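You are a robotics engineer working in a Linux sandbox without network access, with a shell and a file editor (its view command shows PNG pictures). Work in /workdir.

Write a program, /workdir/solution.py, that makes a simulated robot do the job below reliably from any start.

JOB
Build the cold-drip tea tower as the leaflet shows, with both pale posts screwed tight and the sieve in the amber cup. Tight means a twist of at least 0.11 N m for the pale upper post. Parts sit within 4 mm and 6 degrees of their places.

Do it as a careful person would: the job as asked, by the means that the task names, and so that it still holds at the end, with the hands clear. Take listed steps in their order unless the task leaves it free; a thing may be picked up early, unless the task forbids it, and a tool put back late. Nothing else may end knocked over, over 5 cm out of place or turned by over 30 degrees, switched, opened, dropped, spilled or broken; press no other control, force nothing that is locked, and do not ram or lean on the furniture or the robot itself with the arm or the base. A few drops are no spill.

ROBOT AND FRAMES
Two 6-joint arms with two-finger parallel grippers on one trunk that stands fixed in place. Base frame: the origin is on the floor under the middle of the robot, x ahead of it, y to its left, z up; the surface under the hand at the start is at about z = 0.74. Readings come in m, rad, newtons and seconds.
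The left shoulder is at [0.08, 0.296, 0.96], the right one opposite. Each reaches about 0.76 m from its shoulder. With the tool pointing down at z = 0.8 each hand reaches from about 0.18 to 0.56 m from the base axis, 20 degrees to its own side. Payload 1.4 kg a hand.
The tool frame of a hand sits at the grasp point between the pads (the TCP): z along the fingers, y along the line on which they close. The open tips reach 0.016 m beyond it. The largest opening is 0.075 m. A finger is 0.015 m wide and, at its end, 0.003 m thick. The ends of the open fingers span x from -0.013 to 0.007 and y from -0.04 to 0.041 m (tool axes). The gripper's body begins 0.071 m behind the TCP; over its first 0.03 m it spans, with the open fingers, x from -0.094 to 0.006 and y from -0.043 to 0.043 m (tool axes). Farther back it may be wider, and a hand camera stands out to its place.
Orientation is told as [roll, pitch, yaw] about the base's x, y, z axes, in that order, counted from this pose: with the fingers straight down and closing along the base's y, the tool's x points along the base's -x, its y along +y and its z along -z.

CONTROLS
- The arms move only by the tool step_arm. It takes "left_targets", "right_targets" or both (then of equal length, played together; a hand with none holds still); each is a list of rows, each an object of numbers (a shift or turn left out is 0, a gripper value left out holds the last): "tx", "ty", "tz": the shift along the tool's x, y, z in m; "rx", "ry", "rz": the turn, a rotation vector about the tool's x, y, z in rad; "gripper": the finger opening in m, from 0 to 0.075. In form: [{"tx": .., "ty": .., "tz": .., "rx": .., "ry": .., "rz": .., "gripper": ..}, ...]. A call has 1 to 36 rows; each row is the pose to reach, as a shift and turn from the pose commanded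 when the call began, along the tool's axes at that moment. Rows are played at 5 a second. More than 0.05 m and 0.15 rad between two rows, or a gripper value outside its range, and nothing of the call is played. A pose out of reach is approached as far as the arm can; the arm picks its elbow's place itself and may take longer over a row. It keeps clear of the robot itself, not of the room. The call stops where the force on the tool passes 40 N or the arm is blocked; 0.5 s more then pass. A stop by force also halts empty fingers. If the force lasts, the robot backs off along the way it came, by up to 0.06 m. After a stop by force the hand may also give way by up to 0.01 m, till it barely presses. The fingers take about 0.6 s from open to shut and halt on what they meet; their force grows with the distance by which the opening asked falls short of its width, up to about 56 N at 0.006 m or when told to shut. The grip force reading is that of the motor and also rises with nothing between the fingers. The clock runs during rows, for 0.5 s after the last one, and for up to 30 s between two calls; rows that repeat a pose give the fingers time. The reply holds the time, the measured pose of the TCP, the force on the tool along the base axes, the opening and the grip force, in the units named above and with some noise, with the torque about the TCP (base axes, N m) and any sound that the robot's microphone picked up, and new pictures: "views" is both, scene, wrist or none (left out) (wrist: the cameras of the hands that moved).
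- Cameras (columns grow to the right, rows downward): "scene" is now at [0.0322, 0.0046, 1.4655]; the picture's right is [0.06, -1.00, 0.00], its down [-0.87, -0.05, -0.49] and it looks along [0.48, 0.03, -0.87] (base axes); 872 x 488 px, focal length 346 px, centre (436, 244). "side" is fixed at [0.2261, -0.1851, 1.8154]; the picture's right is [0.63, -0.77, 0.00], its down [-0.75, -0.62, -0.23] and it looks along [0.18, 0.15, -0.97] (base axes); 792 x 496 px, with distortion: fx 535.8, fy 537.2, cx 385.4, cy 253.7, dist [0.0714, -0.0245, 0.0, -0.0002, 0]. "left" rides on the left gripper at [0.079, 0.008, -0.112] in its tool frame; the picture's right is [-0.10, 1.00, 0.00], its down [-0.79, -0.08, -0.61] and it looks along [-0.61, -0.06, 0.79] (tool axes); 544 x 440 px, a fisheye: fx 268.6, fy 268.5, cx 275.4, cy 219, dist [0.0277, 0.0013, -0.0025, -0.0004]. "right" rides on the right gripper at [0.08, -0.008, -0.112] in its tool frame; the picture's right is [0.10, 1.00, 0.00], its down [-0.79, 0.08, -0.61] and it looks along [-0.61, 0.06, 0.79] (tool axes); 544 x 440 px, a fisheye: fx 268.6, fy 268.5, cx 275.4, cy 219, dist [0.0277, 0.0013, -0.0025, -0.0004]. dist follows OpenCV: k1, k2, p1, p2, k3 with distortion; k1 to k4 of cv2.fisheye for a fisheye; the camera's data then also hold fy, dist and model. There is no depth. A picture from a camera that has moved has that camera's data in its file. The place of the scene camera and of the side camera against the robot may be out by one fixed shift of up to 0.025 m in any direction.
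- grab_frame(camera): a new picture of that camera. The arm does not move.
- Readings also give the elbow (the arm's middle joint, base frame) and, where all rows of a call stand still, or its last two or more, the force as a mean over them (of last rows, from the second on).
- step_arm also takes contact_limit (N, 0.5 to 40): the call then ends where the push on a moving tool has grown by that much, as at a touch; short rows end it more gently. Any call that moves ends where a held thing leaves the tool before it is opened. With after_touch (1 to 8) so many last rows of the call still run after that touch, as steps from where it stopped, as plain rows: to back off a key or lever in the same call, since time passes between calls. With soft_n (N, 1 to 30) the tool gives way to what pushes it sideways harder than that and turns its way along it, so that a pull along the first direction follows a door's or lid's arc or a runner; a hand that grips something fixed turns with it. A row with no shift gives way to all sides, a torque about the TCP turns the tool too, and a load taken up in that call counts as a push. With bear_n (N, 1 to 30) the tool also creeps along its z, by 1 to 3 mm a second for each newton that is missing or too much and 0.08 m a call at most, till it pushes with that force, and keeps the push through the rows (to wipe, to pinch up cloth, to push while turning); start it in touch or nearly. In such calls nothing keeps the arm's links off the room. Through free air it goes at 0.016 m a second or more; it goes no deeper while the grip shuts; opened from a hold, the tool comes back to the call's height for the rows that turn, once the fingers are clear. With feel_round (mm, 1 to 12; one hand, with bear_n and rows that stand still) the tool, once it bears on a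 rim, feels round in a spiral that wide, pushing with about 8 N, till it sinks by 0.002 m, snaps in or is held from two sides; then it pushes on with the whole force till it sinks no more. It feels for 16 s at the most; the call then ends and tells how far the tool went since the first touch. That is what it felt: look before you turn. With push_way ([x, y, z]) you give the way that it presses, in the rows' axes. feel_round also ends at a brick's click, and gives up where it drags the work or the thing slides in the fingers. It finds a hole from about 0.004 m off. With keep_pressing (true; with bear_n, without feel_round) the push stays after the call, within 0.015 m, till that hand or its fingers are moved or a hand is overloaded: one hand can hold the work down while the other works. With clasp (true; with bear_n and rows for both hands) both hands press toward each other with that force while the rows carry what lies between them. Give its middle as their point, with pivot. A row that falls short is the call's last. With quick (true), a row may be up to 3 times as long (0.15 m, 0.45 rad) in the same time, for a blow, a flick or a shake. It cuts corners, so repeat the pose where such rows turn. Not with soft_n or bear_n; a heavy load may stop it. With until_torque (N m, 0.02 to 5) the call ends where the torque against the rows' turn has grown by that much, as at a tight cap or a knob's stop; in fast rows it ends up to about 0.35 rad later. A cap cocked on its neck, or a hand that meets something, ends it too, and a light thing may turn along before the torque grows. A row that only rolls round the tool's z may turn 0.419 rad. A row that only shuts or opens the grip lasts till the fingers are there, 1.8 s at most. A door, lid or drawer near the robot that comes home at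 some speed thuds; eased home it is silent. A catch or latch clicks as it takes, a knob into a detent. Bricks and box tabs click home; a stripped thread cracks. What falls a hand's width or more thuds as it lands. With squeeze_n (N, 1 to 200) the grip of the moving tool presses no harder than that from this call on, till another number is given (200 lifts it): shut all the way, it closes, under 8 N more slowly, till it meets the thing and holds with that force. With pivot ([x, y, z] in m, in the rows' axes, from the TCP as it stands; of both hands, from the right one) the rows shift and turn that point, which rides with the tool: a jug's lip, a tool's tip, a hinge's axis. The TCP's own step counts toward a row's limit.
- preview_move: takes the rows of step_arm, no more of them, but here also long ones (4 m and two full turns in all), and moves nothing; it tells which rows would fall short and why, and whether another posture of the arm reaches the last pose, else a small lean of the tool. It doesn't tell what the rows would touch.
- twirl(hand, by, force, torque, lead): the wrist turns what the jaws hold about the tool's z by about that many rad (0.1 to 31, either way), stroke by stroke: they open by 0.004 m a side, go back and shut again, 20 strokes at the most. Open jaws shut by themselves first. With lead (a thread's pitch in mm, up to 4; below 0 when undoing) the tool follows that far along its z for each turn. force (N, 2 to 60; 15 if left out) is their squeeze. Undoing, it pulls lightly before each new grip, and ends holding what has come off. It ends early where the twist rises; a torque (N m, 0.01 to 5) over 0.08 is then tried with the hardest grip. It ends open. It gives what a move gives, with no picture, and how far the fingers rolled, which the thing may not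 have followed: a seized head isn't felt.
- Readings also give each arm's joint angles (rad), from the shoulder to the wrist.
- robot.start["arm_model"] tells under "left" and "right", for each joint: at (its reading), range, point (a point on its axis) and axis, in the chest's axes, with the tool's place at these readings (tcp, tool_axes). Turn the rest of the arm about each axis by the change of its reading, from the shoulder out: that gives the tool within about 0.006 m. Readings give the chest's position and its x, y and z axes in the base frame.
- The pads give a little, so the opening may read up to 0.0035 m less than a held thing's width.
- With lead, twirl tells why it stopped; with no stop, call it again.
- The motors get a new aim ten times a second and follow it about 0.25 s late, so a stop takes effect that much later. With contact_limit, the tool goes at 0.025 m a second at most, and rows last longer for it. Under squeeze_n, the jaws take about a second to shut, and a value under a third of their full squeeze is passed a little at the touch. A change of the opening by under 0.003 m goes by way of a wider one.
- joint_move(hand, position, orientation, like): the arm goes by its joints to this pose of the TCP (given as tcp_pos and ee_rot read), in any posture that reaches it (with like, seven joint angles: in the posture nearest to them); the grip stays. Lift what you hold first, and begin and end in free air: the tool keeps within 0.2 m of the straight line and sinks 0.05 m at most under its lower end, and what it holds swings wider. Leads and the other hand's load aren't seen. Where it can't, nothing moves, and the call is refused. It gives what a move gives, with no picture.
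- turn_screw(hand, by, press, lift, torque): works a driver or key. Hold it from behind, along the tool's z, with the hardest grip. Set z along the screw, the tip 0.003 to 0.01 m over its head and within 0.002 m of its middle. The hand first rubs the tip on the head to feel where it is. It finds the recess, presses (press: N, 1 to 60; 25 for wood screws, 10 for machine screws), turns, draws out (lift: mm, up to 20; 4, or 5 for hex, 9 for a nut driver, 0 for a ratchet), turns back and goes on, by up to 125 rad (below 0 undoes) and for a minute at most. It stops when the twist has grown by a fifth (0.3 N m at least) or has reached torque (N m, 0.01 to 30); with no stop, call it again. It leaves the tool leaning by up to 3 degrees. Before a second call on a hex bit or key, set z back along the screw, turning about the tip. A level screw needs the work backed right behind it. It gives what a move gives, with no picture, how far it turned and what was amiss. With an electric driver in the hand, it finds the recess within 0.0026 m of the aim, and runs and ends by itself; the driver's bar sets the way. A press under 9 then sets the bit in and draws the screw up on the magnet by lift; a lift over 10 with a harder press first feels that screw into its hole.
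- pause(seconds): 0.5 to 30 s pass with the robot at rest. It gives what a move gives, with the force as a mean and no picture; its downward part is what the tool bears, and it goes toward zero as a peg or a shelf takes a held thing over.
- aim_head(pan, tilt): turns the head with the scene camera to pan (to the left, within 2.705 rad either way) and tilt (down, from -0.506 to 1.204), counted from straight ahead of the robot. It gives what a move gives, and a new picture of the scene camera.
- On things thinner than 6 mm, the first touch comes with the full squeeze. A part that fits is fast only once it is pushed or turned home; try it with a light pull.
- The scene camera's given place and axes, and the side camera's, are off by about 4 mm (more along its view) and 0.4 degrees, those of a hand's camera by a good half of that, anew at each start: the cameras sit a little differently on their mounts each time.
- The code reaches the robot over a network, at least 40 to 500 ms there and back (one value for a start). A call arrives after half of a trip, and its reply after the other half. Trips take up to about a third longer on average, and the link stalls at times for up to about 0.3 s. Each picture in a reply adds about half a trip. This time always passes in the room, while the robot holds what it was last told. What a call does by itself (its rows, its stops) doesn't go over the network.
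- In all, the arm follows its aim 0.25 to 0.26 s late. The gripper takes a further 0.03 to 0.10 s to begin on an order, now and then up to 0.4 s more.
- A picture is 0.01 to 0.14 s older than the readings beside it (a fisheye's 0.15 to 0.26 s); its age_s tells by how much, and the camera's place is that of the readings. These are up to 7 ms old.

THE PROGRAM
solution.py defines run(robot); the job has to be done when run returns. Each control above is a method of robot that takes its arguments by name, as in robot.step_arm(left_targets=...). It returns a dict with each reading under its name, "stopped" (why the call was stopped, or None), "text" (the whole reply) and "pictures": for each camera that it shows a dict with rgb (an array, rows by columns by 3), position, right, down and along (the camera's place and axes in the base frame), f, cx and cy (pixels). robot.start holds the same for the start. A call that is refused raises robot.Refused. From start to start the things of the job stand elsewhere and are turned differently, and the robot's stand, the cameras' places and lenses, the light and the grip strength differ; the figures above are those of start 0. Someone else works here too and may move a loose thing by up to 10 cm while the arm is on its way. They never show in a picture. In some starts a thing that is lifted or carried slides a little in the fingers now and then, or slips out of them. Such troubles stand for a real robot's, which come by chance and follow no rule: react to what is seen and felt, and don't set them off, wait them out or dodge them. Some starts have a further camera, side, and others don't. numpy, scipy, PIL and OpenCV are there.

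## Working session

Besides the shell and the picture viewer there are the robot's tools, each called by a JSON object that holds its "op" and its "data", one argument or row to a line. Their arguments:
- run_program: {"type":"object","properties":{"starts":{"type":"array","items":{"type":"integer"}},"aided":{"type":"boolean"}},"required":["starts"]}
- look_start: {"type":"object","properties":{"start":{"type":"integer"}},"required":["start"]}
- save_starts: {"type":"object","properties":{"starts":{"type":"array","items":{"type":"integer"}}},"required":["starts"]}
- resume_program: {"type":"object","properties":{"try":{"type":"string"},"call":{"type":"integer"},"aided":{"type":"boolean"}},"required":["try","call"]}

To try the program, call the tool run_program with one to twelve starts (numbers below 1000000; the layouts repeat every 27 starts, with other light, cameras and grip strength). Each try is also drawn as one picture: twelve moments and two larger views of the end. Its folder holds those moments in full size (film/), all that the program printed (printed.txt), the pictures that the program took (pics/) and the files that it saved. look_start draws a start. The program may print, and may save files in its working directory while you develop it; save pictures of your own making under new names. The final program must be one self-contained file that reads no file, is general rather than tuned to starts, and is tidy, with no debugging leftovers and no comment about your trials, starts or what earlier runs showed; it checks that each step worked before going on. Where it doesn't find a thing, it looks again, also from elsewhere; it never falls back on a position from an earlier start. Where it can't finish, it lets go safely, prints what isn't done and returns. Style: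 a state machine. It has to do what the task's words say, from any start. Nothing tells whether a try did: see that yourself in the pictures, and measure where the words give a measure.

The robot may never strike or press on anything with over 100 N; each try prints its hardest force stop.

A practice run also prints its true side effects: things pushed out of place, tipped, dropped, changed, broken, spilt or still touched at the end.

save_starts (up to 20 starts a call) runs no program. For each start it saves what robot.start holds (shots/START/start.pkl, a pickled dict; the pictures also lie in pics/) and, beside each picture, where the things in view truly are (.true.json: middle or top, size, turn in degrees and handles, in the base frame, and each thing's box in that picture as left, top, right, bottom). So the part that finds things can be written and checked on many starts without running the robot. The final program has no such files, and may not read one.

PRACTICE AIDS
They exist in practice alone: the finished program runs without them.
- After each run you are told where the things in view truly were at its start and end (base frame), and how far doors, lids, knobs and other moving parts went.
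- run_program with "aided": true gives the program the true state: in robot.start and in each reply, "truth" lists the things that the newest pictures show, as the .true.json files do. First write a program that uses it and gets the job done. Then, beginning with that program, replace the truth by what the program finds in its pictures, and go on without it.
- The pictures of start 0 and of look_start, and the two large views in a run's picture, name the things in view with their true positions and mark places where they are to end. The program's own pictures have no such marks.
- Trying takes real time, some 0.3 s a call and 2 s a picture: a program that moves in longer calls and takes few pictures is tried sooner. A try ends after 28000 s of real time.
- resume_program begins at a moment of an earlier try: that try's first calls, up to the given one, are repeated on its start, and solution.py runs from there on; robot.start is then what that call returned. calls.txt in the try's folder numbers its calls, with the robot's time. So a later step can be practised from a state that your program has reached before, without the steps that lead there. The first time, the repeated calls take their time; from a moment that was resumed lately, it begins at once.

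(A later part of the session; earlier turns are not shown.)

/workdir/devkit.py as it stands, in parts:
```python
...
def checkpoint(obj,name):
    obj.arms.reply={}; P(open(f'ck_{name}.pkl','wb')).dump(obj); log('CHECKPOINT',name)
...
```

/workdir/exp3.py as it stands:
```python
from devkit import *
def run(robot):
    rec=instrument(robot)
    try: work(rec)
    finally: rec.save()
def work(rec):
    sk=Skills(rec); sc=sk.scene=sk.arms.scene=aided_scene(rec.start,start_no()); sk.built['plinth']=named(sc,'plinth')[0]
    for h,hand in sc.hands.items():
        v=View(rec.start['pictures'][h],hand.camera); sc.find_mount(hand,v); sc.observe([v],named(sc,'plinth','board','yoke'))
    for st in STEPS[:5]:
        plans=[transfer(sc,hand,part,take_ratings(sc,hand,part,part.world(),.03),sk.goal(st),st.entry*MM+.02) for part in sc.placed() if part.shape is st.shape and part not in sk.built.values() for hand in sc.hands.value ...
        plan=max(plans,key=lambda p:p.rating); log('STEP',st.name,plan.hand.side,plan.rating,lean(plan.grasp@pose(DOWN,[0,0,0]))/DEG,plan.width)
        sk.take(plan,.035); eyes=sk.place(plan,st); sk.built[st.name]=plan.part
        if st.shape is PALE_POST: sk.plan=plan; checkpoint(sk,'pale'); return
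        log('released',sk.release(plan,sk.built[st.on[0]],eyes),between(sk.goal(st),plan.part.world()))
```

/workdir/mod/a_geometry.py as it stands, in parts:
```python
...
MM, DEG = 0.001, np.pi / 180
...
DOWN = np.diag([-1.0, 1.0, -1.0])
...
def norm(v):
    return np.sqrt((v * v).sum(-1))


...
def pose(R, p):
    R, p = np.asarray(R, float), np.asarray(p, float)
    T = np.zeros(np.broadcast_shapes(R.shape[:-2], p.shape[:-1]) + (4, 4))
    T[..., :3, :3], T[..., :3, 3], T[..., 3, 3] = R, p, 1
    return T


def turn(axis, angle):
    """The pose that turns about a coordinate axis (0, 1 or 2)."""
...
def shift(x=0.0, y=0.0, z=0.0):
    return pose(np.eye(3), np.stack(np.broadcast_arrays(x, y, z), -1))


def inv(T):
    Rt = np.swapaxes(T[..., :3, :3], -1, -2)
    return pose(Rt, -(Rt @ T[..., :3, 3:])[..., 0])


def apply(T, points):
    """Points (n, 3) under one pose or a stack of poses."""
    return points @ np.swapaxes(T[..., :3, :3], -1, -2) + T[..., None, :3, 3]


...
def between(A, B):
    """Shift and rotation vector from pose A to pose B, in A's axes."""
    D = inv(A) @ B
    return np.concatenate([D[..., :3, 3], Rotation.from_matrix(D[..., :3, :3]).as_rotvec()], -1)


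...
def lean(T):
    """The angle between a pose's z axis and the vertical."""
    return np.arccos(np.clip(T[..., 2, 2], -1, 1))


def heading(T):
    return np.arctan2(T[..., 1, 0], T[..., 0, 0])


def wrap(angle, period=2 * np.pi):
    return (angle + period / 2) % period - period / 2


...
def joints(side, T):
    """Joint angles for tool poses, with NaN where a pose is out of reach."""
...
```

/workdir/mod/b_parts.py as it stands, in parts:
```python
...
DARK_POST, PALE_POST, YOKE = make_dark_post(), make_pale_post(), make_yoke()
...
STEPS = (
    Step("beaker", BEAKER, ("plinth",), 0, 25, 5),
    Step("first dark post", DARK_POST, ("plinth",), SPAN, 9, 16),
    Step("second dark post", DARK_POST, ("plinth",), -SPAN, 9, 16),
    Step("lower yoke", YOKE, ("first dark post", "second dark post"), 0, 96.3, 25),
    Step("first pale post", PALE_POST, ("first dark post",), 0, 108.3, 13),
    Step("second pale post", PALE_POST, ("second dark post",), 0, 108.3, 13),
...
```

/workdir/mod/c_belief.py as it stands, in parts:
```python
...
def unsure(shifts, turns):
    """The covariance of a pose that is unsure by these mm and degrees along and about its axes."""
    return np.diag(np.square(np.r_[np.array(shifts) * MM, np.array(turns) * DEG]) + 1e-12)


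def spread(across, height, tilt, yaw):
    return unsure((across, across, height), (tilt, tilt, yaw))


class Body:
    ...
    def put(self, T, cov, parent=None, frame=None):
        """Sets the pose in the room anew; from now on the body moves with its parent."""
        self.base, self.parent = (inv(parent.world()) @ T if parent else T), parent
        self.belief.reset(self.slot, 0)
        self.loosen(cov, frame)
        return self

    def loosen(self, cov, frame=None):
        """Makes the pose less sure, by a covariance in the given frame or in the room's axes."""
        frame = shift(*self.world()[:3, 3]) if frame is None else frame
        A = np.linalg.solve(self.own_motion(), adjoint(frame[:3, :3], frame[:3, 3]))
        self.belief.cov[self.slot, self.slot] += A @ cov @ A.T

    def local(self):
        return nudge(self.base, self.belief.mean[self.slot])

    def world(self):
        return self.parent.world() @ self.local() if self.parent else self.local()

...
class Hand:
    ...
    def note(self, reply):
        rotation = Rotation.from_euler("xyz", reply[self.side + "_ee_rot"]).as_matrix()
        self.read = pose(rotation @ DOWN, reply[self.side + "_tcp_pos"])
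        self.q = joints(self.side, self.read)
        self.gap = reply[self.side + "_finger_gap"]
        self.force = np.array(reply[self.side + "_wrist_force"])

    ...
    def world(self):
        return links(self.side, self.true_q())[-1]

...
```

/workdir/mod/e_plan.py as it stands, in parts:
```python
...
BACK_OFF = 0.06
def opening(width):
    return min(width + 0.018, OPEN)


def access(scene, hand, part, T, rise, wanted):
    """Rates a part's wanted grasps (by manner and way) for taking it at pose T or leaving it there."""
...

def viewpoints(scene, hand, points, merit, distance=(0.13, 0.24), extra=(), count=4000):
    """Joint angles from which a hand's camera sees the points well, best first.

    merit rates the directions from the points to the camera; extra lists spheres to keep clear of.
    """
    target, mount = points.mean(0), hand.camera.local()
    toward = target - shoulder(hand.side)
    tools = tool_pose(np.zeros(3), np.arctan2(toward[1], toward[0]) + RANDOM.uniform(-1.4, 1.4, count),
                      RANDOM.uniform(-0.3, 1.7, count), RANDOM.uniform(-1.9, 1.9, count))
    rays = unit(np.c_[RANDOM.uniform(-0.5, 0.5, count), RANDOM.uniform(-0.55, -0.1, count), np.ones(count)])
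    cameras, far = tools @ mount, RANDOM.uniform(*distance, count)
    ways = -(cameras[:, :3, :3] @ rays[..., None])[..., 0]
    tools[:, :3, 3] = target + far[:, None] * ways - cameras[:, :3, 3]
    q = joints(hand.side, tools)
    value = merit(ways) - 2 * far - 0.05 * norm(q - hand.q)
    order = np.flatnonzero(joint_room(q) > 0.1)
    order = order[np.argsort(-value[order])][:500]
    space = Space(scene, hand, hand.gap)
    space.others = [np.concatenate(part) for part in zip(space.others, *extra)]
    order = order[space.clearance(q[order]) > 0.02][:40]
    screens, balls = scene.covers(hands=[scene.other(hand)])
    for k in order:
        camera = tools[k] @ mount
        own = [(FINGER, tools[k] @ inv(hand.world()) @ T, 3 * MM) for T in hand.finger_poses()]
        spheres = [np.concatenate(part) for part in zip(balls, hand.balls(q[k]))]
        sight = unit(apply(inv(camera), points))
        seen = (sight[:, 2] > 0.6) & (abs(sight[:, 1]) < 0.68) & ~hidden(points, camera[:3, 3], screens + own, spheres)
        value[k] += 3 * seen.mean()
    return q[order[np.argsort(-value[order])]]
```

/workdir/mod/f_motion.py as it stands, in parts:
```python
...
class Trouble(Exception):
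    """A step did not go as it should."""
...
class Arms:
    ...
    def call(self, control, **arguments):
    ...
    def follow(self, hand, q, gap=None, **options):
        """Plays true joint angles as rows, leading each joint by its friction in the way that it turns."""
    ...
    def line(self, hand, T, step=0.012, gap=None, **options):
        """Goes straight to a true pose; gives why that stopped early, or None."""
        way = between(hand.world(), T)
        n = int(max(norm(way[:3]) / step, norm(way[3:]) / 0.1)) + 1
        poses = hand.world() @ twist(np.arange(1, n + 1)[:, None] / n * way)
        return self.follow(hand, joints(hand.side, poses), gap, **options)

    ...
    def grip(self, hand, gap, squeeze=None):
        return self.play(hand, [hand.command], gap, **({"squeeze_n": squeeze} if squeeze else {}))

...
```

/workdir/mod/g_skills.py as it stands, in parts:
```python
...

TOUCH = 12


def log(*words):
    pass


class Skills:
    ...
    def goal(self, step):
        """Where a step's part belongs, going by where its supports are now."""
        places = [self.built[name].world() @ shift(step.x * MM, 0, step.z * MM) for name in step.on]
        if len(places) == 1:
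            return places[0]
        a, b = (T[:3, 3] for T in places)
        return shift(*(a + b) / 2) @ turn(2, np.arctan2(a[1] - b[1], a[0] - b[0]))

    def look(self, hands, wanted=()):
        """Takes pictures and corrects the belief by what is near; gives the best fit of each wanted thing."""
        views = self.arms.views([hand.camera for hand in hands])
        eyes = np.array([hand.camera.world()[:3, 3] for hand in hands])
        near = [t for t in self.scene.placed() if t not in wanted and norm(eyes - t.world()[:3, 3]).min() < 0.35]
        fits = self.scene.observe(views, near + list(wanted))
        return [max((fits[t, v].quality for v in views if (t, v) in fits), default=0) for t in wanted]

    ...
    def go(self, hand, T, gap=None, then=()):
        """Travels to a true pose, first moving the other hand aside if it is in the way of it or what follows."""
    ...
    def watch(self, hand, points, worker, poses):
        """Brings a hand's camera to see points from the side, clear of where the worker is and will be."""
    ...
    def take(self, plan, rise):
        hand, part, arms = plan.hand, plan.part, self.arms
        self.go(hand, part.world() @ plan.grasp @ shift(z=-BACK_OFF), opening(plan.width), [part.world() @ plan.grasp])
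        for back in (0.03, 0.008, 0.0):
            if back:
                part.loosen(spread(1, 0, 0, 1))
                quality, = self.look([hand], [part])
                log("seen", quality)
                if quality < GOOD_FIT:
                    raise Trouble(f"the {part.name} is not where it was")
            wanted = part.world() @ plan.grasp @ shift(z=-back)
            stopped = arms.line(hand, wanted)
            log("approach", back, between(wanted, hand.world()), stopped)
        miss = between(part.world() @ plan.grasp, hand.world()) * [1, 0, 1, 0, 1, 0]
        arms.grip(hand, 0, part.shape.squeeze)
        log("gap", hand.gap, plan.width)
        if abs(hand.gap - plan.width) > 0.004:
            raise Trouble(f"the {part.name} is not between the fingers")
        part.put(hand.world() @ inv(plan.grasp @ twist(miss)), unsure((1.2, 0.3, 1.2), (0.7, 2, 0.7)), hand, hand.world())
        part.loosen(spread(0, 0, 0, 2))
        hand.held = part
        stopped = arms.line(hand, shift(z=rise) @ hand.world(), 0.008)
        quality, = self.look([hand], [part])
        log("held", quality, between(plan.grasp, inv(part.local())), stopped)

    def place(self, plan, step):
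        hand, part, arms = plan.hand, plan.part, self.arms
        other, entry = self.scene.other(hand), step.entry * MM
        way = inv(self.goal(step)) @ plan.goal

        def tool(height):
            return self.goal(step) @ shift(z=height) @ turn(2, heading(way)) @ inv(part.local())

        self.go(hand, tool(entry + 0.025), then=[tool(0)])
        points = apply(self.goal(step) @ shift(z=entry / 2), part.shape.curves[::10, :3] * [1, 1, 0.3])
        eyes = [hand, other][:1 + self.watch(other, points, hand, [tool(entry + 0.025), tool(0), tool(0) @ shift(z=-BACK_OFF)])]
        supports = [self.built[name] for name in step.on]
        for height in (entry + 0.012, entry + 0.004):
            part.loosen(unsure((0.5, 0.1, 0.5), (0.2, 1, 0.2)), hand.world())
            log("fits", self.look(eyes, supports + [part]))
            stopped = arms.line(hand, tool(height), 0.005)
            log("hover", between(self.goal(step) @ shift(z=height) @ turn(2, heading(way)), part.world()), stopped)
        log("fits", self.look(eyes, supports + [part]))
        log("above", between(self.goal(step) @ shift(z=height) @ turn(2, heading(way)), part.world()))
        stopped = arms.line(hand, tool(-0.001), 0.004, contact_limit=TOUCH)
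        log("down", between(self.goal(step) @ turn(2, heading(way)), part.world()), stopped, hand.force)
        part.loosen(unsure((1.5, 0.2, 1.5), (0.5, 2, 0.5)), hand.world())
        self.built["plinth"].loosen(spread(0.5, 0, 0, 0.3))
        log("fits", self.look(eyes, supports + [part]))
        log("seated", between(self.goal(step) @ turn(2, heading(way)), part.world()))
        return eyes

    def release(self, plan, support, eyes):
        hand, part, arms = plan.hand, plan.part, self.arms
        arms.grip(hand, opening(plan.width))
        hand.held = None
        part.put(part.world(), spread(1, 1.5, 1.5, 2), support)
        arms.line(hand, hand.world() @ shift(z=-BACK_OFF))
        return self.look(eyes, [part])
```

```bash
cd /workdir; d=$(ls -d runs/017*); echo $d; grep -v -e CHECK -e back -e open $d/log.txt | cut -c1-200
```

```text
runs/017_start3
c4 p1 t231 start (0.75 0.9 0.649) post [ 1.   -0.43  6.22] 47.1 plinth [314.78  28.33] 2.93 lean 0.349 gap 20.1 F [ 0.   0.2 -2.9] T [-0.12 -0.16  0.05]
c5 p1 t235 stroke 90 90
c7 p2 t237 after (0.792 0.779 0.817) post [-1.34 -0.85  6.41] -43.2 plinth [314.13  30.12] 2.56 lean 0.239 gap 20.1 F [-2.3  0.7 -1.6] T [-0.08  0.04  0.04]
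c16 p4 t259 stroke 180 270
c18 p5 t260 after (0.779 0.775 0.816) post [-0.42 -0.22  4.65] -41.4 plinth [314.05  30.68] 2.62 lean 0.782 gap 20.9 F [-4.1  0.8 -1.2] T [-0.07  0.01  0.04]
c27 p7 t283 stroke 180 450
c29 p8 t284 after (0.751 0.765 0.774) post [ 0.49 -0.18  3.82] -38.7 plinth [314.13  30.47] 2.62 lean 0.581 gap 20.7 F [-4.1  1.9 -1.5] T [-0.03 -0.03  0.04]
c38 p10 t306 stroke 180 630
c40 p11 t307 after (0.752 0.817 0.793) post [-0.27 -0.28  3.13] -37.5 plinth [314.32  30.36] 2.61 lean 0.39 gap 20.8 F [-2.7  1.5 -0.5] T [-0.04 -0.07  0.06]
c49 p13 t330 stroke 180 810
c51 p14 t331 after (0.766 0.855 0.84) post [-0.32 -0.03  2.49] -36.7 plinth [314.04  31.11] 2.76 lean 0.394 gap 20.8 F [-3.9  1.9 -0.7] T [-0.03 -0.05  0.03]
c60 p16 t353 stroke 180 990
c62 p17 t354 after (0.752 0.836 0.829) post [-0.22  0.13  1.56] -35.5 plinth [314.07  31.01] 2.76 lean 0.352 gap 20.6 F [-3.6  1.5  0.5] T [-0.02 -0.04  0.04]
c71 p19 t376 stroke 180 1.17e+03
c73 p20 t377 after (0.756 0.815 0.82) post [0.64 0.38 0.78] -34.8 plinth [314.24  31.14] 2.73 lean 0.21 gap 20.6 F [-3.5  1.7  0. ] T [-0.01  0.01  0.05]
c82 p22 t399 stroke 180 1.35e+03
c84 p23 t400 after (0.766 0.817 0.836) post [0.68 0.43 0.25] -34.4 plinth [314.2   31.05] 2.82 lean 0.36 gap 20.9 F [-2.8  2.5  0.1] T [ 0.   -0.04  0.05]
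c93 p25 t416 stroke 22.5 1.37e+03
c95 p26 t417 after (0.702 0.908 0.808) post [1.03 0.15 0.64] 124 plinth [314.39  30.11] 2.42 lean 0.736 gap 21.1 F [ 1.  -0.2  2. ] T [0.03 0.02 0.06]
c96 p26 t420 stroke 22.5 1.39e+03
c98 p27 t421 after (0.697 0.612 0.782) post [1.58 0.29 1.  ] 101 plinth [314.57  29.73] 2.38 lean 0.839 gap 21.1 F [ 1.8 -2.1  4.9] T [0.08 0.13 0.07]
c99 p27 t423 stroke 22.5 1.42e+03
c101 p28 t424 after (0.642 0.721 0.806) post [ 1.49 -0.24  0.82] 78.4 plinth [314.27  29.4 ] 2.42 lean 0.837 gap 21.1 F [ 0.6 -0.7  3.1] T [0.07 0.12 0.06]
c102 p28 t426 stroke 22.5 1.44e+03
c104 p29 t428 after (0.744 0.876 0.8) post [ 1.19 -0.46  0.52] 56 plinth [315.07  28.45] 2.94 lean 0.324 gap 21.1 F [ 3.2 -2.6  1.9] T [0.03 0.09 0.09]
c105 p29 t430 stroke 22.5 1.46e+03
c107 p30 t431 after (0.806 0.697 0.848) post [ 0.96 -0.78  0.94] 34.7 plinth [314.55  28.59] 2.66 lean 0.799 gap 21.1 F [ 0.4 -0.9  3.2] T [0.05 0.   0.24]
c108 p30 t434 stroke 22.5 1.48e+03
c110 p31 t435 after (0.79 0.773 0.66) post [ 0.55 -0.11  0.47] 13.2 plinth [314.69  29.3 ] 2.3 lean 0.885 gap 21.6 F [-2.7  1.3  0.2] T [0.03 0.01 0.35]
c111 p31 t437 stroke 22.5 1.51e+03
c113 p32 t438 after (0.659 0.67 0.724) post [ 0.39 -0.15  0.22] -15.4 plinth [313.6   29.77] 2.24 lean 1.22 gap 20.5 F [ 2.3 -1.7  3.1] T [0.13 0.03 0.05]
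c114 p32 t441 stroke 22.5 1.53e+03
c116 p33 t442 after (0.74 0.741 0.563) post [0.33 0.22 0.  ] -34.3 plinth [313.62  30.31] 2.24 lean 1.38 gap 20.9 F [-3.8  0.6 -0.9] T [ 0.04 -0.08  0.27]
c125 p35 t457 stroke 22.5 1.55e+03
c127 p36 t458 after (0.643 0.618 0.686) post [1.49 0.16 1.07] 93.2 plinth [314.16  29.79] 2.23 lean 1.2 gap 22 F [ 0.6 -1.9 -0.6] T [0.07 0.05 0.37]
c128 p36 t461 stroke 22.5 1.57e+03
c130 p37 t462 after (0.742 0.827 0.818) post [ 1.29 -0.29  0.58] 68.3 plinth [314.16  29.24] 2.56 lean 0.873 gap 20.8 F [ 1.9 -2.9 -0.7] T [0.03 0.03 0.08]
c131 p37 t465 stroke 22.5 1.6e+03
c133 p38 t466 after (0.343 0.887 0.647) post [ 1.4  -0.9   1.11] 47.2 plinth [315.6   30.87] 0.31 lean 0.64 gap 21.9 F [ 2.7 -1.5  0.6] T [0.05 0.01 0.37]
c134 p38 t468 stroke 22.5 1.62e+03
c136 p39 t470 after (0.758 0.804 0.84) post [ 0.67 -0.41  0.34] 22.6 plinth [314.79  29.33] 2.58 lean 0.848 gap 20.7 F [-3.7  0.9 -0.6] T [-0.06 -0.02  0.06]
c137 p39 t472 stroke 22.5 1.64e+03
c139 p40 t473 after (0.709 0.86 0.674) post [ 0.33 -1.08  1.19] 2.32 plinth [314.94  29.47] 1.82 lean 1.22 gap 21.8 F [-3.3  0.9  0.7] T [ 0.04 -0.1   0.37]
c140 p40 t476 stroke 22.5 1.66e+03
c142 p41 t477 after (0.714 0.825 0.821) post [-0.11 -1.29  1.54] -22.4 plinth [314.4   29.44] 3.06 lean 0.809 gap 20.7 F [-4.3  2.  -0.7] T [ 0.03 -0.07  0.03]
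c151 p43 t491 stroke 22.5 1.69e+03
c153 p44 t492 after (0.668 0.634 0.662) post [1.42 0.18 0.89] 91.1 plinth [314.28  29.62] 2.27 lean 1.17 gap 21.8 F [ 1.4 -3.2  0.4] T [0.09 0.06 0.35]
c154 p44 t495 stroke 22.5 1.71e+03
c156 p45 t497 after (0.769 0.913 0.825) post [ 1.15 -0.36  0.4 ] 66.6 plinth [314.44  29.07] 2.68 lean 0.551 gap 20.8 F [ 2.4 -2.7  0.6] T [0.02 0.06 0.1 ]
c157 p45 t499 stroke 22.5 1.73e+03
c159 p46 t500 after (0.772 0.886 0.671) post [ 1.1  -0.58  0.8 ] 45.8 plinth [314.47  29.18] 2.2 lean 0.696 gap 22 F [-2.1 -0.1 -2.9] T [ 0.03 -0.07  0.42]
c160 p46 t503 stroke 22.5 1.75e+03
c162 p47 t504 after (0.722 0.81 0.835) post [ 0.69 -0.86  0.65] 21.2 plinth [314.61  28.82] 3.12 lean 0.512 gap 20.7 F [ 0.  -1.1  0.2] T [ 0.05 -0.03  0.03]
c163 p47 t507 stroke 22.5 1.78e+03
c165 p48 t508 after (0.676 0.886 0.66) post [ 0.15 -0.89  1.08] -0.118 plinth [313.99  29.52] 2.63 lean 0.603 gap 21.8 F [-2.7  1.1  0.6] T [ 0.06 -0.05  0.38]
c166 p48 t510 stroke 22.5 1.8e+03
c168 p49 t512 after (0.715 0.847 0.808) post [ 0.06 -0.64  0.7 ] -23.9 plinth [313.24  29.91] 3.05 lean 0.529 gap 20.6 F [-1.   1.   0.6] T [ 0.07 -0.03  0.08]
c177 p51 t526 stroke 22.5 1.82e+03
c179 p52 t527 after (0.631 0.621 0.659) post [1.46 0.18 1.05] 89.1 plinth [314.44  29.87] 2.09 lean 1.14 gap 22.1 F [ 0.9 -1.2  0.6] T [0.07 0.01 0.33]
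c180 p52 t530 stroke 22.5 1.84e+03
c182 p53 t531 after (0.794 0.932 0.797) post [ 0.56 -0.08 -0.09] 64.1 plinth [314.63  28.91] 2.77 lean 0.691 gap 20.7 F [ 3.4 -2.2 -0.2] T [0.  0.  0.1]
c183 p53 t533 stroke 22.5 1.87e+03
c185 p54 t534 after (0.794 0.911 0.643) post [ 0.71 -0.34  0.25] 44.2 plinth [314.6   28.99] 2.37 lean 0.913 gap 21.9 F [ 2.4 -2.9 -1.7] T [ 0.01 -0.01  0.35]
c186 p54 t537 stroke 22.5 1.89e+03
c188 p55 t538 after (0.725 0.83 0.828) post [ 0.41 -0.12 -0.23] 19.2 plinth [314.85  29.39] 2.15 lean 1.51 gap 20.7 F [-2.7  1.   0.2] T [-0.02 -0.01  0.15]
c189 p55 t540 stroke 22.5 1.91e+03
c191 p56 t542 after (0.649 0.878 0.623) post [ 0.17  0.19 -0.17] -2.52 plinth [314.33  29.86] 2.14 lean 2.33 gap 21.2 F [-0.7 -1.7  0. ] T [ 0.05 -0.07  0.28]
c192 p56 t544 stroke 22.5 1.93e+03
c194 p57 t546 after (0.734 0.822 0.782) post [ 0.66  0.77 -1.04] -26.4 plinth [314.16  30.64] 2.53 lean 3.63 gap 19.3 F [-3.5  0.9 -1.1] T [-0.01 -0.05  0.23]
c203 p59 t560 stroke 22.5 1.96e+03
c205 p60 t561 after (0.638 0.622 0.664) post [1.3  0.14 0.91] 88.1 plinth [314.63  29.65] 2.2 lean 1.1 gap 21.8 F [-0.4 -0.7  0.7] T [0.1  0.01 0.37]
c206 p60 t564 stroke 22.5 1.98e+03
c208 p61 t565 after (0.762 0.924 0.817) post [ 0.53 -0.04 -0.09] 62 plinth [314.69  28.7 ] 2.77 lean 0.649 gap 20.5 F [ 2.7 -1.8  1.5] T [0.02 0.04 0.05]
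c209 p61 t568 stroke 22.5 2e+03
c211 p62 t569 after (0.785 0.904 0.62) post [ 0.57 -0.29  0.08] 42.7 plinth [314.56  29.07] 2.27 lean 0.83 gap 21.8 F [-1.8  0.8 -0.2] T [-0.01 -0.06  0.37]
c212 p62 t571 stroke 22.5 2.02e+03
c214 p63 t573 after (0.725 0.844 0.805) post [ 0.3  -0.06 -0.44] 17.6 plinth [314.79  29.32] 2.19 lean 1.62 gap 20.4 F [-2.1  0.6 -0.8] T [-0.02  0.    0.16]
c215 p63 t575 stroke 22.5 2.05e+03
c217 p64 t576 after (0.679 0.892 0.474) post [-0.52  0.34 -0.17] -4.17 plinth [314.42  29.66] 2.2 lean 2.22 gap 20.7 F [-3.3 -0.6  0.3] T [ 0.01 -0.11  0.33]
c218 p64 t579 stroke 22.5 2.07e+03
c220 p65 t580 after (0.733 0.812 0.799) post [ 0.43  0.6  -1.16] -27.8 plinth [314.17  30.64] 2.49 lean 3.53 gap 19 F [-4.1  0.3 -0.6] T [ 0.02 -0.04  0.22]
c229 p67 t596 stroke 22.5 2.09e+03
c231 p68 t597 after (0.779 0.881 0.617) post [0.85 0.26 0.52] 131 plinth [313.97  30.21] 2.43 lean 1.2 gap 21.8 F [ 1.9 -3.3  4.1] T [0.07 0.13 0.36]
c232 p68 t600 stroke 22.5 2.11e+03
c234 p69 t602 after (0.821 0.602 0.817) post [1.27 0.22 0.95] 106 plinth [314.62  29.87] 2.3 lean 0.774 gap 20.8 F [ 1.2 -0.7 -0.1] T [0.09 0.02 0.06]
c235 p69 t604 stroke 22.5 2.14e+03
c237 p70 t605 after (0.681 0.629 0.647) post [1.14 0.04 0.75] 85.2 plinth [314.61  29.54] 2.32 lean 1.06 gap 21.8 F [ 2.6 -2.8  0.9] T [ 0.07 -0.01  0.27]
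c238 p70 t608 stroke 22.5 2.16e+03
c240 p71 t609 after (0.768 0.891 0.818) post [ 1.01 -0.4   0.38] 61.2 plinth [314.74  28.44] 2.88 lean 0.63 gap 20.7 F [ 0.3 -0.6 -1. ] T [ 0.   -0.02  0.07]
c241 p71 t611 stroke 22.5 2.18e+03
c243 p72 t612 after (0.749 0.883 0.632) post [ 0.37 -0.12 -0.09] 41 plinth [314.67  29.11] 2.23 lean 1.1 gap 21.8 F [-0.3  0.3  0.3] T [ 0.03 -0.04  0.33]
c244 p72 t615 stroke 22.5 2.2e+03
c246 p73 t616 after (0.737 0.811 0.781) post [ 0.08  0.66 -1.18] 16.3 plinth [314.88  29.43] 2.06 lean 1.88 gap 20.1 F [-0.6 -1.   0.2] T [ 0.01 -0.01  0.19]
c247 p73 t618 stroke 22.5 2.23e+03
c249 p74 t620 after (0.691 0.852 0.47) post [-1.11  1.98 -0.8 ] -5.78 plinth [314.54  29.68] 2.75 lean 3.47 gap 19.5 F [-1.9  0.1  0.4] T [ 0.   -0.1   0.24]
c250 p74 t622 stroke 22.5 2.25e+03
c252 p75 t623 after (0.734 0.796 0.475) post [ 3.3   4.8  -1.48] -28.8 plinth [314.37  30.73] 2.47 lean 5.07 gap 17.6 F [-3.1 -0.3 -0.2] T [ 0.01 -0.02  0.16]
```

```bash
cd /workdir
python3 - <<'E'
s=open('mod/b_parts.py').read()
s=s.replace('("plinth",), 0, 25, 5)','("plinth",), 0, 26, 5)').replace('SPAN, 9, 16)','SPAN, 9.5, 16.5)').replace('0, 108.3, 13)','0, 113.5, 8)')
open('mod/b_parts.py','w').write(s)
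s=open('mod/c_belief.py').read()
s=s.replace('''        self.force = np.array(reply[self.side + "_wrist_force"])''','''        self.force, self.torque = np.array(reply[self.side + "_wrist_force"]), np.array(reply[self.side + "_ft_torque"])''')
open('mod/c_belief.py','w').write(s)
s=open('mod/a_geometry.py').read()
s=s.replace('''def wrap(''','''def upright(T):
    return shift(*T[:3, 3]) @ turn(2, heading(T))


def wrap(''')
open('mod/a_geometry.py','w').write(s)
s=open('mod/g_skills.py').read()
a=s.index('    def place(')
s=s[:a]+'''    def place(self, plan, step):
        hand, part, arms = plan.hand, plan.part, self.arms
        other, entry = self.scene.other(hand), step.entry * MM
        way = turn(2, heading(inv(self.goal(step)) @ plan.goal))

        def tool(height):
            return self.goal(step) @ shift(z=height) @ way @ inv(part.local())

        def miss():
            return between(self.goal(step) @ way, part.world())

        self.go(hand, tool(entry + 0.025), then=[tool(0)])
        points = apply(self.goal(step) @ shift(z=entry / 2), part.shape.curves[::10, :3] * [1, 1, 0.3])
        eyes = [hand, other][:1 + self.watch(other, points, hand, [tool(entry + 0.025), tool(0), tool(0) @ shift(z=-BACK_OFF)])]
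        supports = [self.built[name] for name in step.on]
        for attempt in range(4):
            for height in (entry + 0.010, entry + 0.0025):
                part.loosen(unsure((0.5, 0.1, 0.5), (0.2, 1, 0.2)), hand.world())
                fits = self.look(eyes, supports + [part])
                arms.line(hand, tool(height), 0.005)
            for k in range(4):
                if norm(miss()[:2]) + 0.03 * norm(miss()[3:]) < 1.1 * MM:
                    break
                arms.line(hand, tool(height))
            log("above", fits, k, miss())
            for height in np.linspace(height, 0.5 * MM, int(entry / 0.007) + 2)[1:]:
                stopped = arms.line(hand, tool(height), 0.003, contact_limit=TOUCH)
                log("down", height * 1e3, miss(), stopped, hand.force[2])
                if stopped or miss()[2] > height + 3 * MM:
                    break
            part.loosen(unsure((1.5, 0.2, 1.5), (0.5, 2, 0.5)), hand.world())
            self.built["plinth"].loosen(spread(0.5, 0, 0, 0.3))
            fits = self.look(eyes, supports + [part])
            log("seated", fits, miss())
            if miss()[2] < max(3 * MM, entry / 3):
                return eyes
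            arms.line(hand, shift(z=entry + 0.01 - miss()[2]) @ hand.world(), 0.005)
        raise Trouble(f"the {step.name} does not go in")

    def release(self, plan, support, eyes):
        hand, part, arms = plan.hand, plan.part, self.arms
        arms.grip(hand, opening(plan.width))
        hand.held = None
        part.put(part.world(), spread(1, 1.5, 1.5, 2), support)
        arms.line(hand, hand.world() @ shift(z=-BACK_OFF))
        return self.look(eyes, [part])

    def screw(self, post):
        """Turns a post down its stud, stroke by stroke, until the twist shows that it is tight."""
        arms, dark = self.arms, post.parent
        _, hand, grasp, angle = stroke_plan(self.scene, post)
        log("screw", hand.side, angle / DEG, lean(grasp @ pose(DOWN, np.zeros(3))) / DEG)
        gap, shares = opening(post.shape.widths[0]), np.linspace(0, 1, int(angle / 0.075) + 2)
        sweep = shift(z=-shares * angle * PITCH) @ turn(2, -shares * angle) @ grasp
        self.go(hand, upright(post.world()) @ grasp @ shift(z=-BACK_OFF), gap, upright(post.world()) @ sweep[::4])
        self.look([hand], [dark, post])
        arms.line(hand, upright(post.world()) @ grasp @ shift(z=-0.015))
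        for stroke in range(int(6 * 2 * np.pi / angle)):
            post.loosen(spread(0.5, 0.5, 0.5, 2))
            fits = self.look([hand], [dark, post])
            axis = upright(post.world())
            arms.line(hand, axis @ grasp)
            arms.grip(hand, 0, 25)
            before = hand.torque[2]
            stopped = arms.follow(hand, joints(hand.side, axis @ shift(z=-0.5 * MM) @ sweep[1:]), until_torque=0.2)
            turned = heading(inv(axis) @ hand.world() @ inv(grasp))
            log("stroke", fits, (inv(dark.world()) @ axis)[2, 3] / MM, turned / DEG, before, hand.torque[2], hand.gap, stopped)
            post.put(post.world() @ shift(z=-(-turned % (2 * np.pi)) * PITCH) @ turn(2, wrap(turned, np.pi / 4)), spread(0.5, 0.5, 0.5, 2), dark)
            if stopped:
                log("held", arms.call("pause", seconds=0.5)[hand.side + "_ft_torque"])
            arms.grip(hand, gap)
            if stopped:
                break
            arms.follow(hand, joints(hand.side, axis @ sweep[-2::-1][::2]))
        arms.line(hand, hand.world() @ shift(z=-BACK_OFF))
        log("tight", self.look([hand], [dark, post]), between(dark.world(), post.world()))
'''
s=s.replace("TOUCH = 12\n","TOUCH = 12\nPITCH = 1.5 * MM / (2 * np.pi)\n")
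s=s.replace('''            stopped = arms.line(hand, wanted)
            log("approach", back, between(wanted, hand.world()), stopped)
''','''            stopped = arms.line(hand, wanted)
        log("approach", quality, between(wanted, hand.world()), stopped)
''').replace('''                log("seen", quality)\n''','').replace('''        log("gap", hand.gap, plan.width)\n''','').replace('log("held", quality,','log("held", hand.gap, quality,')
open('mod/g_skills.py','w').write(s)
s=open('mod/e_plan.py').read()
s=s.replace('''def viewpoints(''','''def stroke_plan(scene, post):
    """The best way to turn a standing post clockwise: rating, hand, first grasp and the angle of a stroke."""
    shape, plans = post.shape, []
    for hand in scene.hands.values():
        table = access(scene, hand, post, upright(post.world()), 0.0, np.ones(shape.grasps.shape[:2], bool))
        for flats in range(1, 6):
            worst = np.where(shape.ways, np.min([np.roll(table, k, 1) for k in range(3 * flats + 1)], 0), -np.inf)
            best = np.unravel_index(worst.argmax(), worst.shape)
            plans.append((worst[best] + np.log(flats), hand, shape.grasps[best], flats * np.pi / 4))
    return max(plans, key=lambda plan: plan[0])


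def viewpoints(''')
open('mod/e_plan.py','w').write(s)
s=open('exp3.py').read()
s=s.replace("STEPS[:5]","STEPS").replace("        if st.shape is PALE_POST: sk.plan=plan; checkpoint(sk,'pale'); return\n","")
s+="        if st.shape is PALE_POST: sk.screw(plan.part)\n        checkpoint(sk,st.name.replace(' ',''))\n"
open('exp3.py','w').write(s)
E
sed -i 's/exp5/exp3/' solution.py
```

```text
(no output)
```

{"op": "run_program", "data": {
  "starts": [3,9],
  "aided": true
}}

```text
start 3: the program crashed; ended at 835 s after 445 calls; force stops 0; side effects: tower cup is still touched; picture: runs/018_start3/film.png
truly, at the start (base frame, m): tower plinth middle [0.315, 0.029, 0.755], turned 3.0 degrees; dark lower post middle [0.479, 0.369, 0.811], turned -95.0 degrees; dark lower post middle [0.474, 0.31, 0.811], turned -95.0 degrees; wooden yoke middle [0.379, 0.28, 0.754], turned 67.0 degrees; wooden yoke middle [0.513, 0.049, 0.746], turned -21.0 degrees; glass beaker middle [0.277, -0.353, 0.769], turned -7.0 degrees; amber brewing cup middle [0.518, -0.415, 0.77], turned -105.0 degrees; steel sieve middle [0.558, -0.134, 0.765], turned -15.0 degrees; blue water flask middle [0.537, -0.329, 0.776], turned -80.0 degrees; wooden flask lid middle [0.268, -0.238, 0.754], turned -1.0 degrees; pale upper post middle [0.467, 0.24, 0.795], turned 85.0 degrees; pale upper post middle [0.461, 0.18, 0.795], turned 85.0 degrees; post board middle [0.406, 0.281, 0.753], turned -95.0 degrees; glassware board middle [0.416, -0.258, 0.75], turned -90.0 degrees
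truly, at the end (base frame, m): tower plinth middle [0.315, 0.029, 0.755], turned 3.0 degrees; dark lower post middle [0.376, 0.032, 0.81], turned -178.0 degrees; dark lower post middle [0.253, 0.026, 0.81], turned -179.0 degrees; wooden yoke middle [0.315, 0.028, 0.852], turned 3.0 degrees; wooden yoke middle [0.513, 0.049, 0.746], turned -21.0 degrees; glass beaker middle [0.316, 0.03, 0.795], turned 33.0 degrees; amber brewing cup middle [0.52, -0.434, 0.77], turned -95.0 degrees; steel sieve middle [0.558, -0.134, 0.765], turned -15.0 degrees; blue water flask middle [0.537, -0.329, 0.776], turned -80.0 degrees; wooden flask lid middle [0.268, -0.238, 0.754], turned -1.0 degrees; pale upper post middle [0.376, 0.032, 0.905], turned 36.0 degrees; pale upper post middle [0.253, 0.026, 0.905], turned 21.0 degrees; glassware board middle [0.416, -0.258, 0.75], turned -90.0 degrees; tower leaflet middle [0.758, -0.143, 0.873], turned -80.0 degrees; post board middle [0.406, 0.281, 0.753], turned -95.0 degrees
Traceback (most recent call last):
  File "/workdir/exp3.py", line 4, in run
    try: work(rec)
         ~~~~^^^^^
  File "/workdir/exp3.py", line 13, in work
    sk.take(plan,.035); eyes=sk.place(plan,st); sk.built[st.name]=plan.part
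    ~~~~~~~^^^^^^^^^^^
  File "/workdir/mod/g_skills.py", line 81, in take
    raise Trouble(f"the {part.name} is not between the fingers")
f_motion.Trouble: the amber cup is not between the fingers

start 9: the program crashed; ended at 999 s after 588 calls; force stops 0; side effects: tower cup is still touched; picture: runs/018_start9/film.png
truly, at the start (base frame, m): tower plinth middle [0.454, -0.004, 0.755], turned 47.0 degrees; dark lower post middle [0.49, 0.388, 0.811], turned -84.0 degrees; dark lower post middle [0.496, 0.328, 0.811], turned -84.0 degrees; wooden yoke middle [0.377, 0.246, 0.754], turned -84.0 degrees; wooden yoke middle [0.637, 0.291, 0.746], turned -117.0 degrees; glass beaker middle [0.538, -0.433, 0.769], turned 76.0 degrees; amber brewing cup middle [0.329, -0.209, 0.77], turned -23.0 degrees; steel sieve middle [0.608, -0.054, 0.765], turned -124.0 degrees; blue water flask middle [0.605, -0.247, 0.776], turned -173.0 degrees; wooden flask lid middle [0.451, -0.297, 0.762], turned -136.0 degrees; pale upper post middle [0.504, 0.259, 0.795], turned 96.0 degrees; pale upper post middle [0.51, 0.199, 0.795], turned 96.0 degrees; glassware board middle [0.466, -0.258, 0.75], turned -90.0 degrees; post board middle [0.435, 0.287, 0.753], turned -84.0 degrees
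truly, at the end (base frame, m): tower plinth middle [0.455, -0.004, 0.755], turned 47.0 degrees; dark lower post middle [0.497, 0.042, 0.81], turned -135.0 degrees; dark lower post middle [0.412, -0.049, 0.81], turned -135.0 degrees; wooden yoke middle [0.455, -0.003, 0.852], turned -132.0 degrees; wooden yoke middle [0.637, 0.291, 0.746], turned -117.0 degrees; glass beaker middle [0.453, -0.003, 0.795], turned 122.0 degrees; amber brewing cup middle [0.464, 0.0, 0.899], turned 17.0 degrees; steel sieve middle [0.608, -0.054, 0.765], turned -124.0 degrees; blue water flask middle [0.605, -0.247, 0.776], turned -173.0 degrees; wooden flask lid middle [0.451, -0.297, 0.762], turned -136.0 degrees; pale upper post middle [0.497, 0.042, 0.905], turned 93.0 degrees; pale upper post middle [0.412, -0.049, 0.905], turned 37.0 degrees; post board middle [0.435, 0.287, 0.753], turned -84.0 degrees; glassware board middle [0.466, -0.258, 0.75], turned -90.0 degrees; tower leaflet middle [0.805, -0.179, 0.873], turned -99.0 degrees
Traceback (most recent call last):
  File "/workdir/exp3.py", line 4, in run
    try: work(rec)
         ~~~~^^^^^
  File "/workdir/exp3.py", line 13, in work
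    sk.take(plan,.035); eyes=sk.place(plan,st); sk.built[st.name]=plan.part
                             ~~~~~~~~^^^^^^^^^
  File "/workdir/mod/g_skills.py", line 126, in place
    raise Trouble(f"the {step.name} does not go in")
f_motion.Trouble: the amber cup does not go in
```

```bash
cd /workdir; ls; wc -l mod/*.py
```

```text
__pycache__
an1.py
an2.py
an3.py
an4.py
an5.py
an6.py
an7.py
an8.py
crop.py
dev.py
devkit.py
devrun.py
dims.json
exp1.py
exp2.py
exp3.py
exp4.py
exp5.py
fake.py
fing.py
fing2.py
kin0.py
meas.py
meas0.py
mod
mont.py
old
ov.py
pics
runs
shots
showp.py
shw.py
solution.py
src
start0
tab.py
tmp
  147 mod/a_geometry.py
  167 mod/b_parts.py
  170 mod/b_shapes.py
  157 mod/c_belief.py
  252 mod/d_vision.py
   78 mod/dims.py
  184 mod/e_plan.py
   92 mod/f_motion.py
  164 mod/g_skills.py
 1411 total
```

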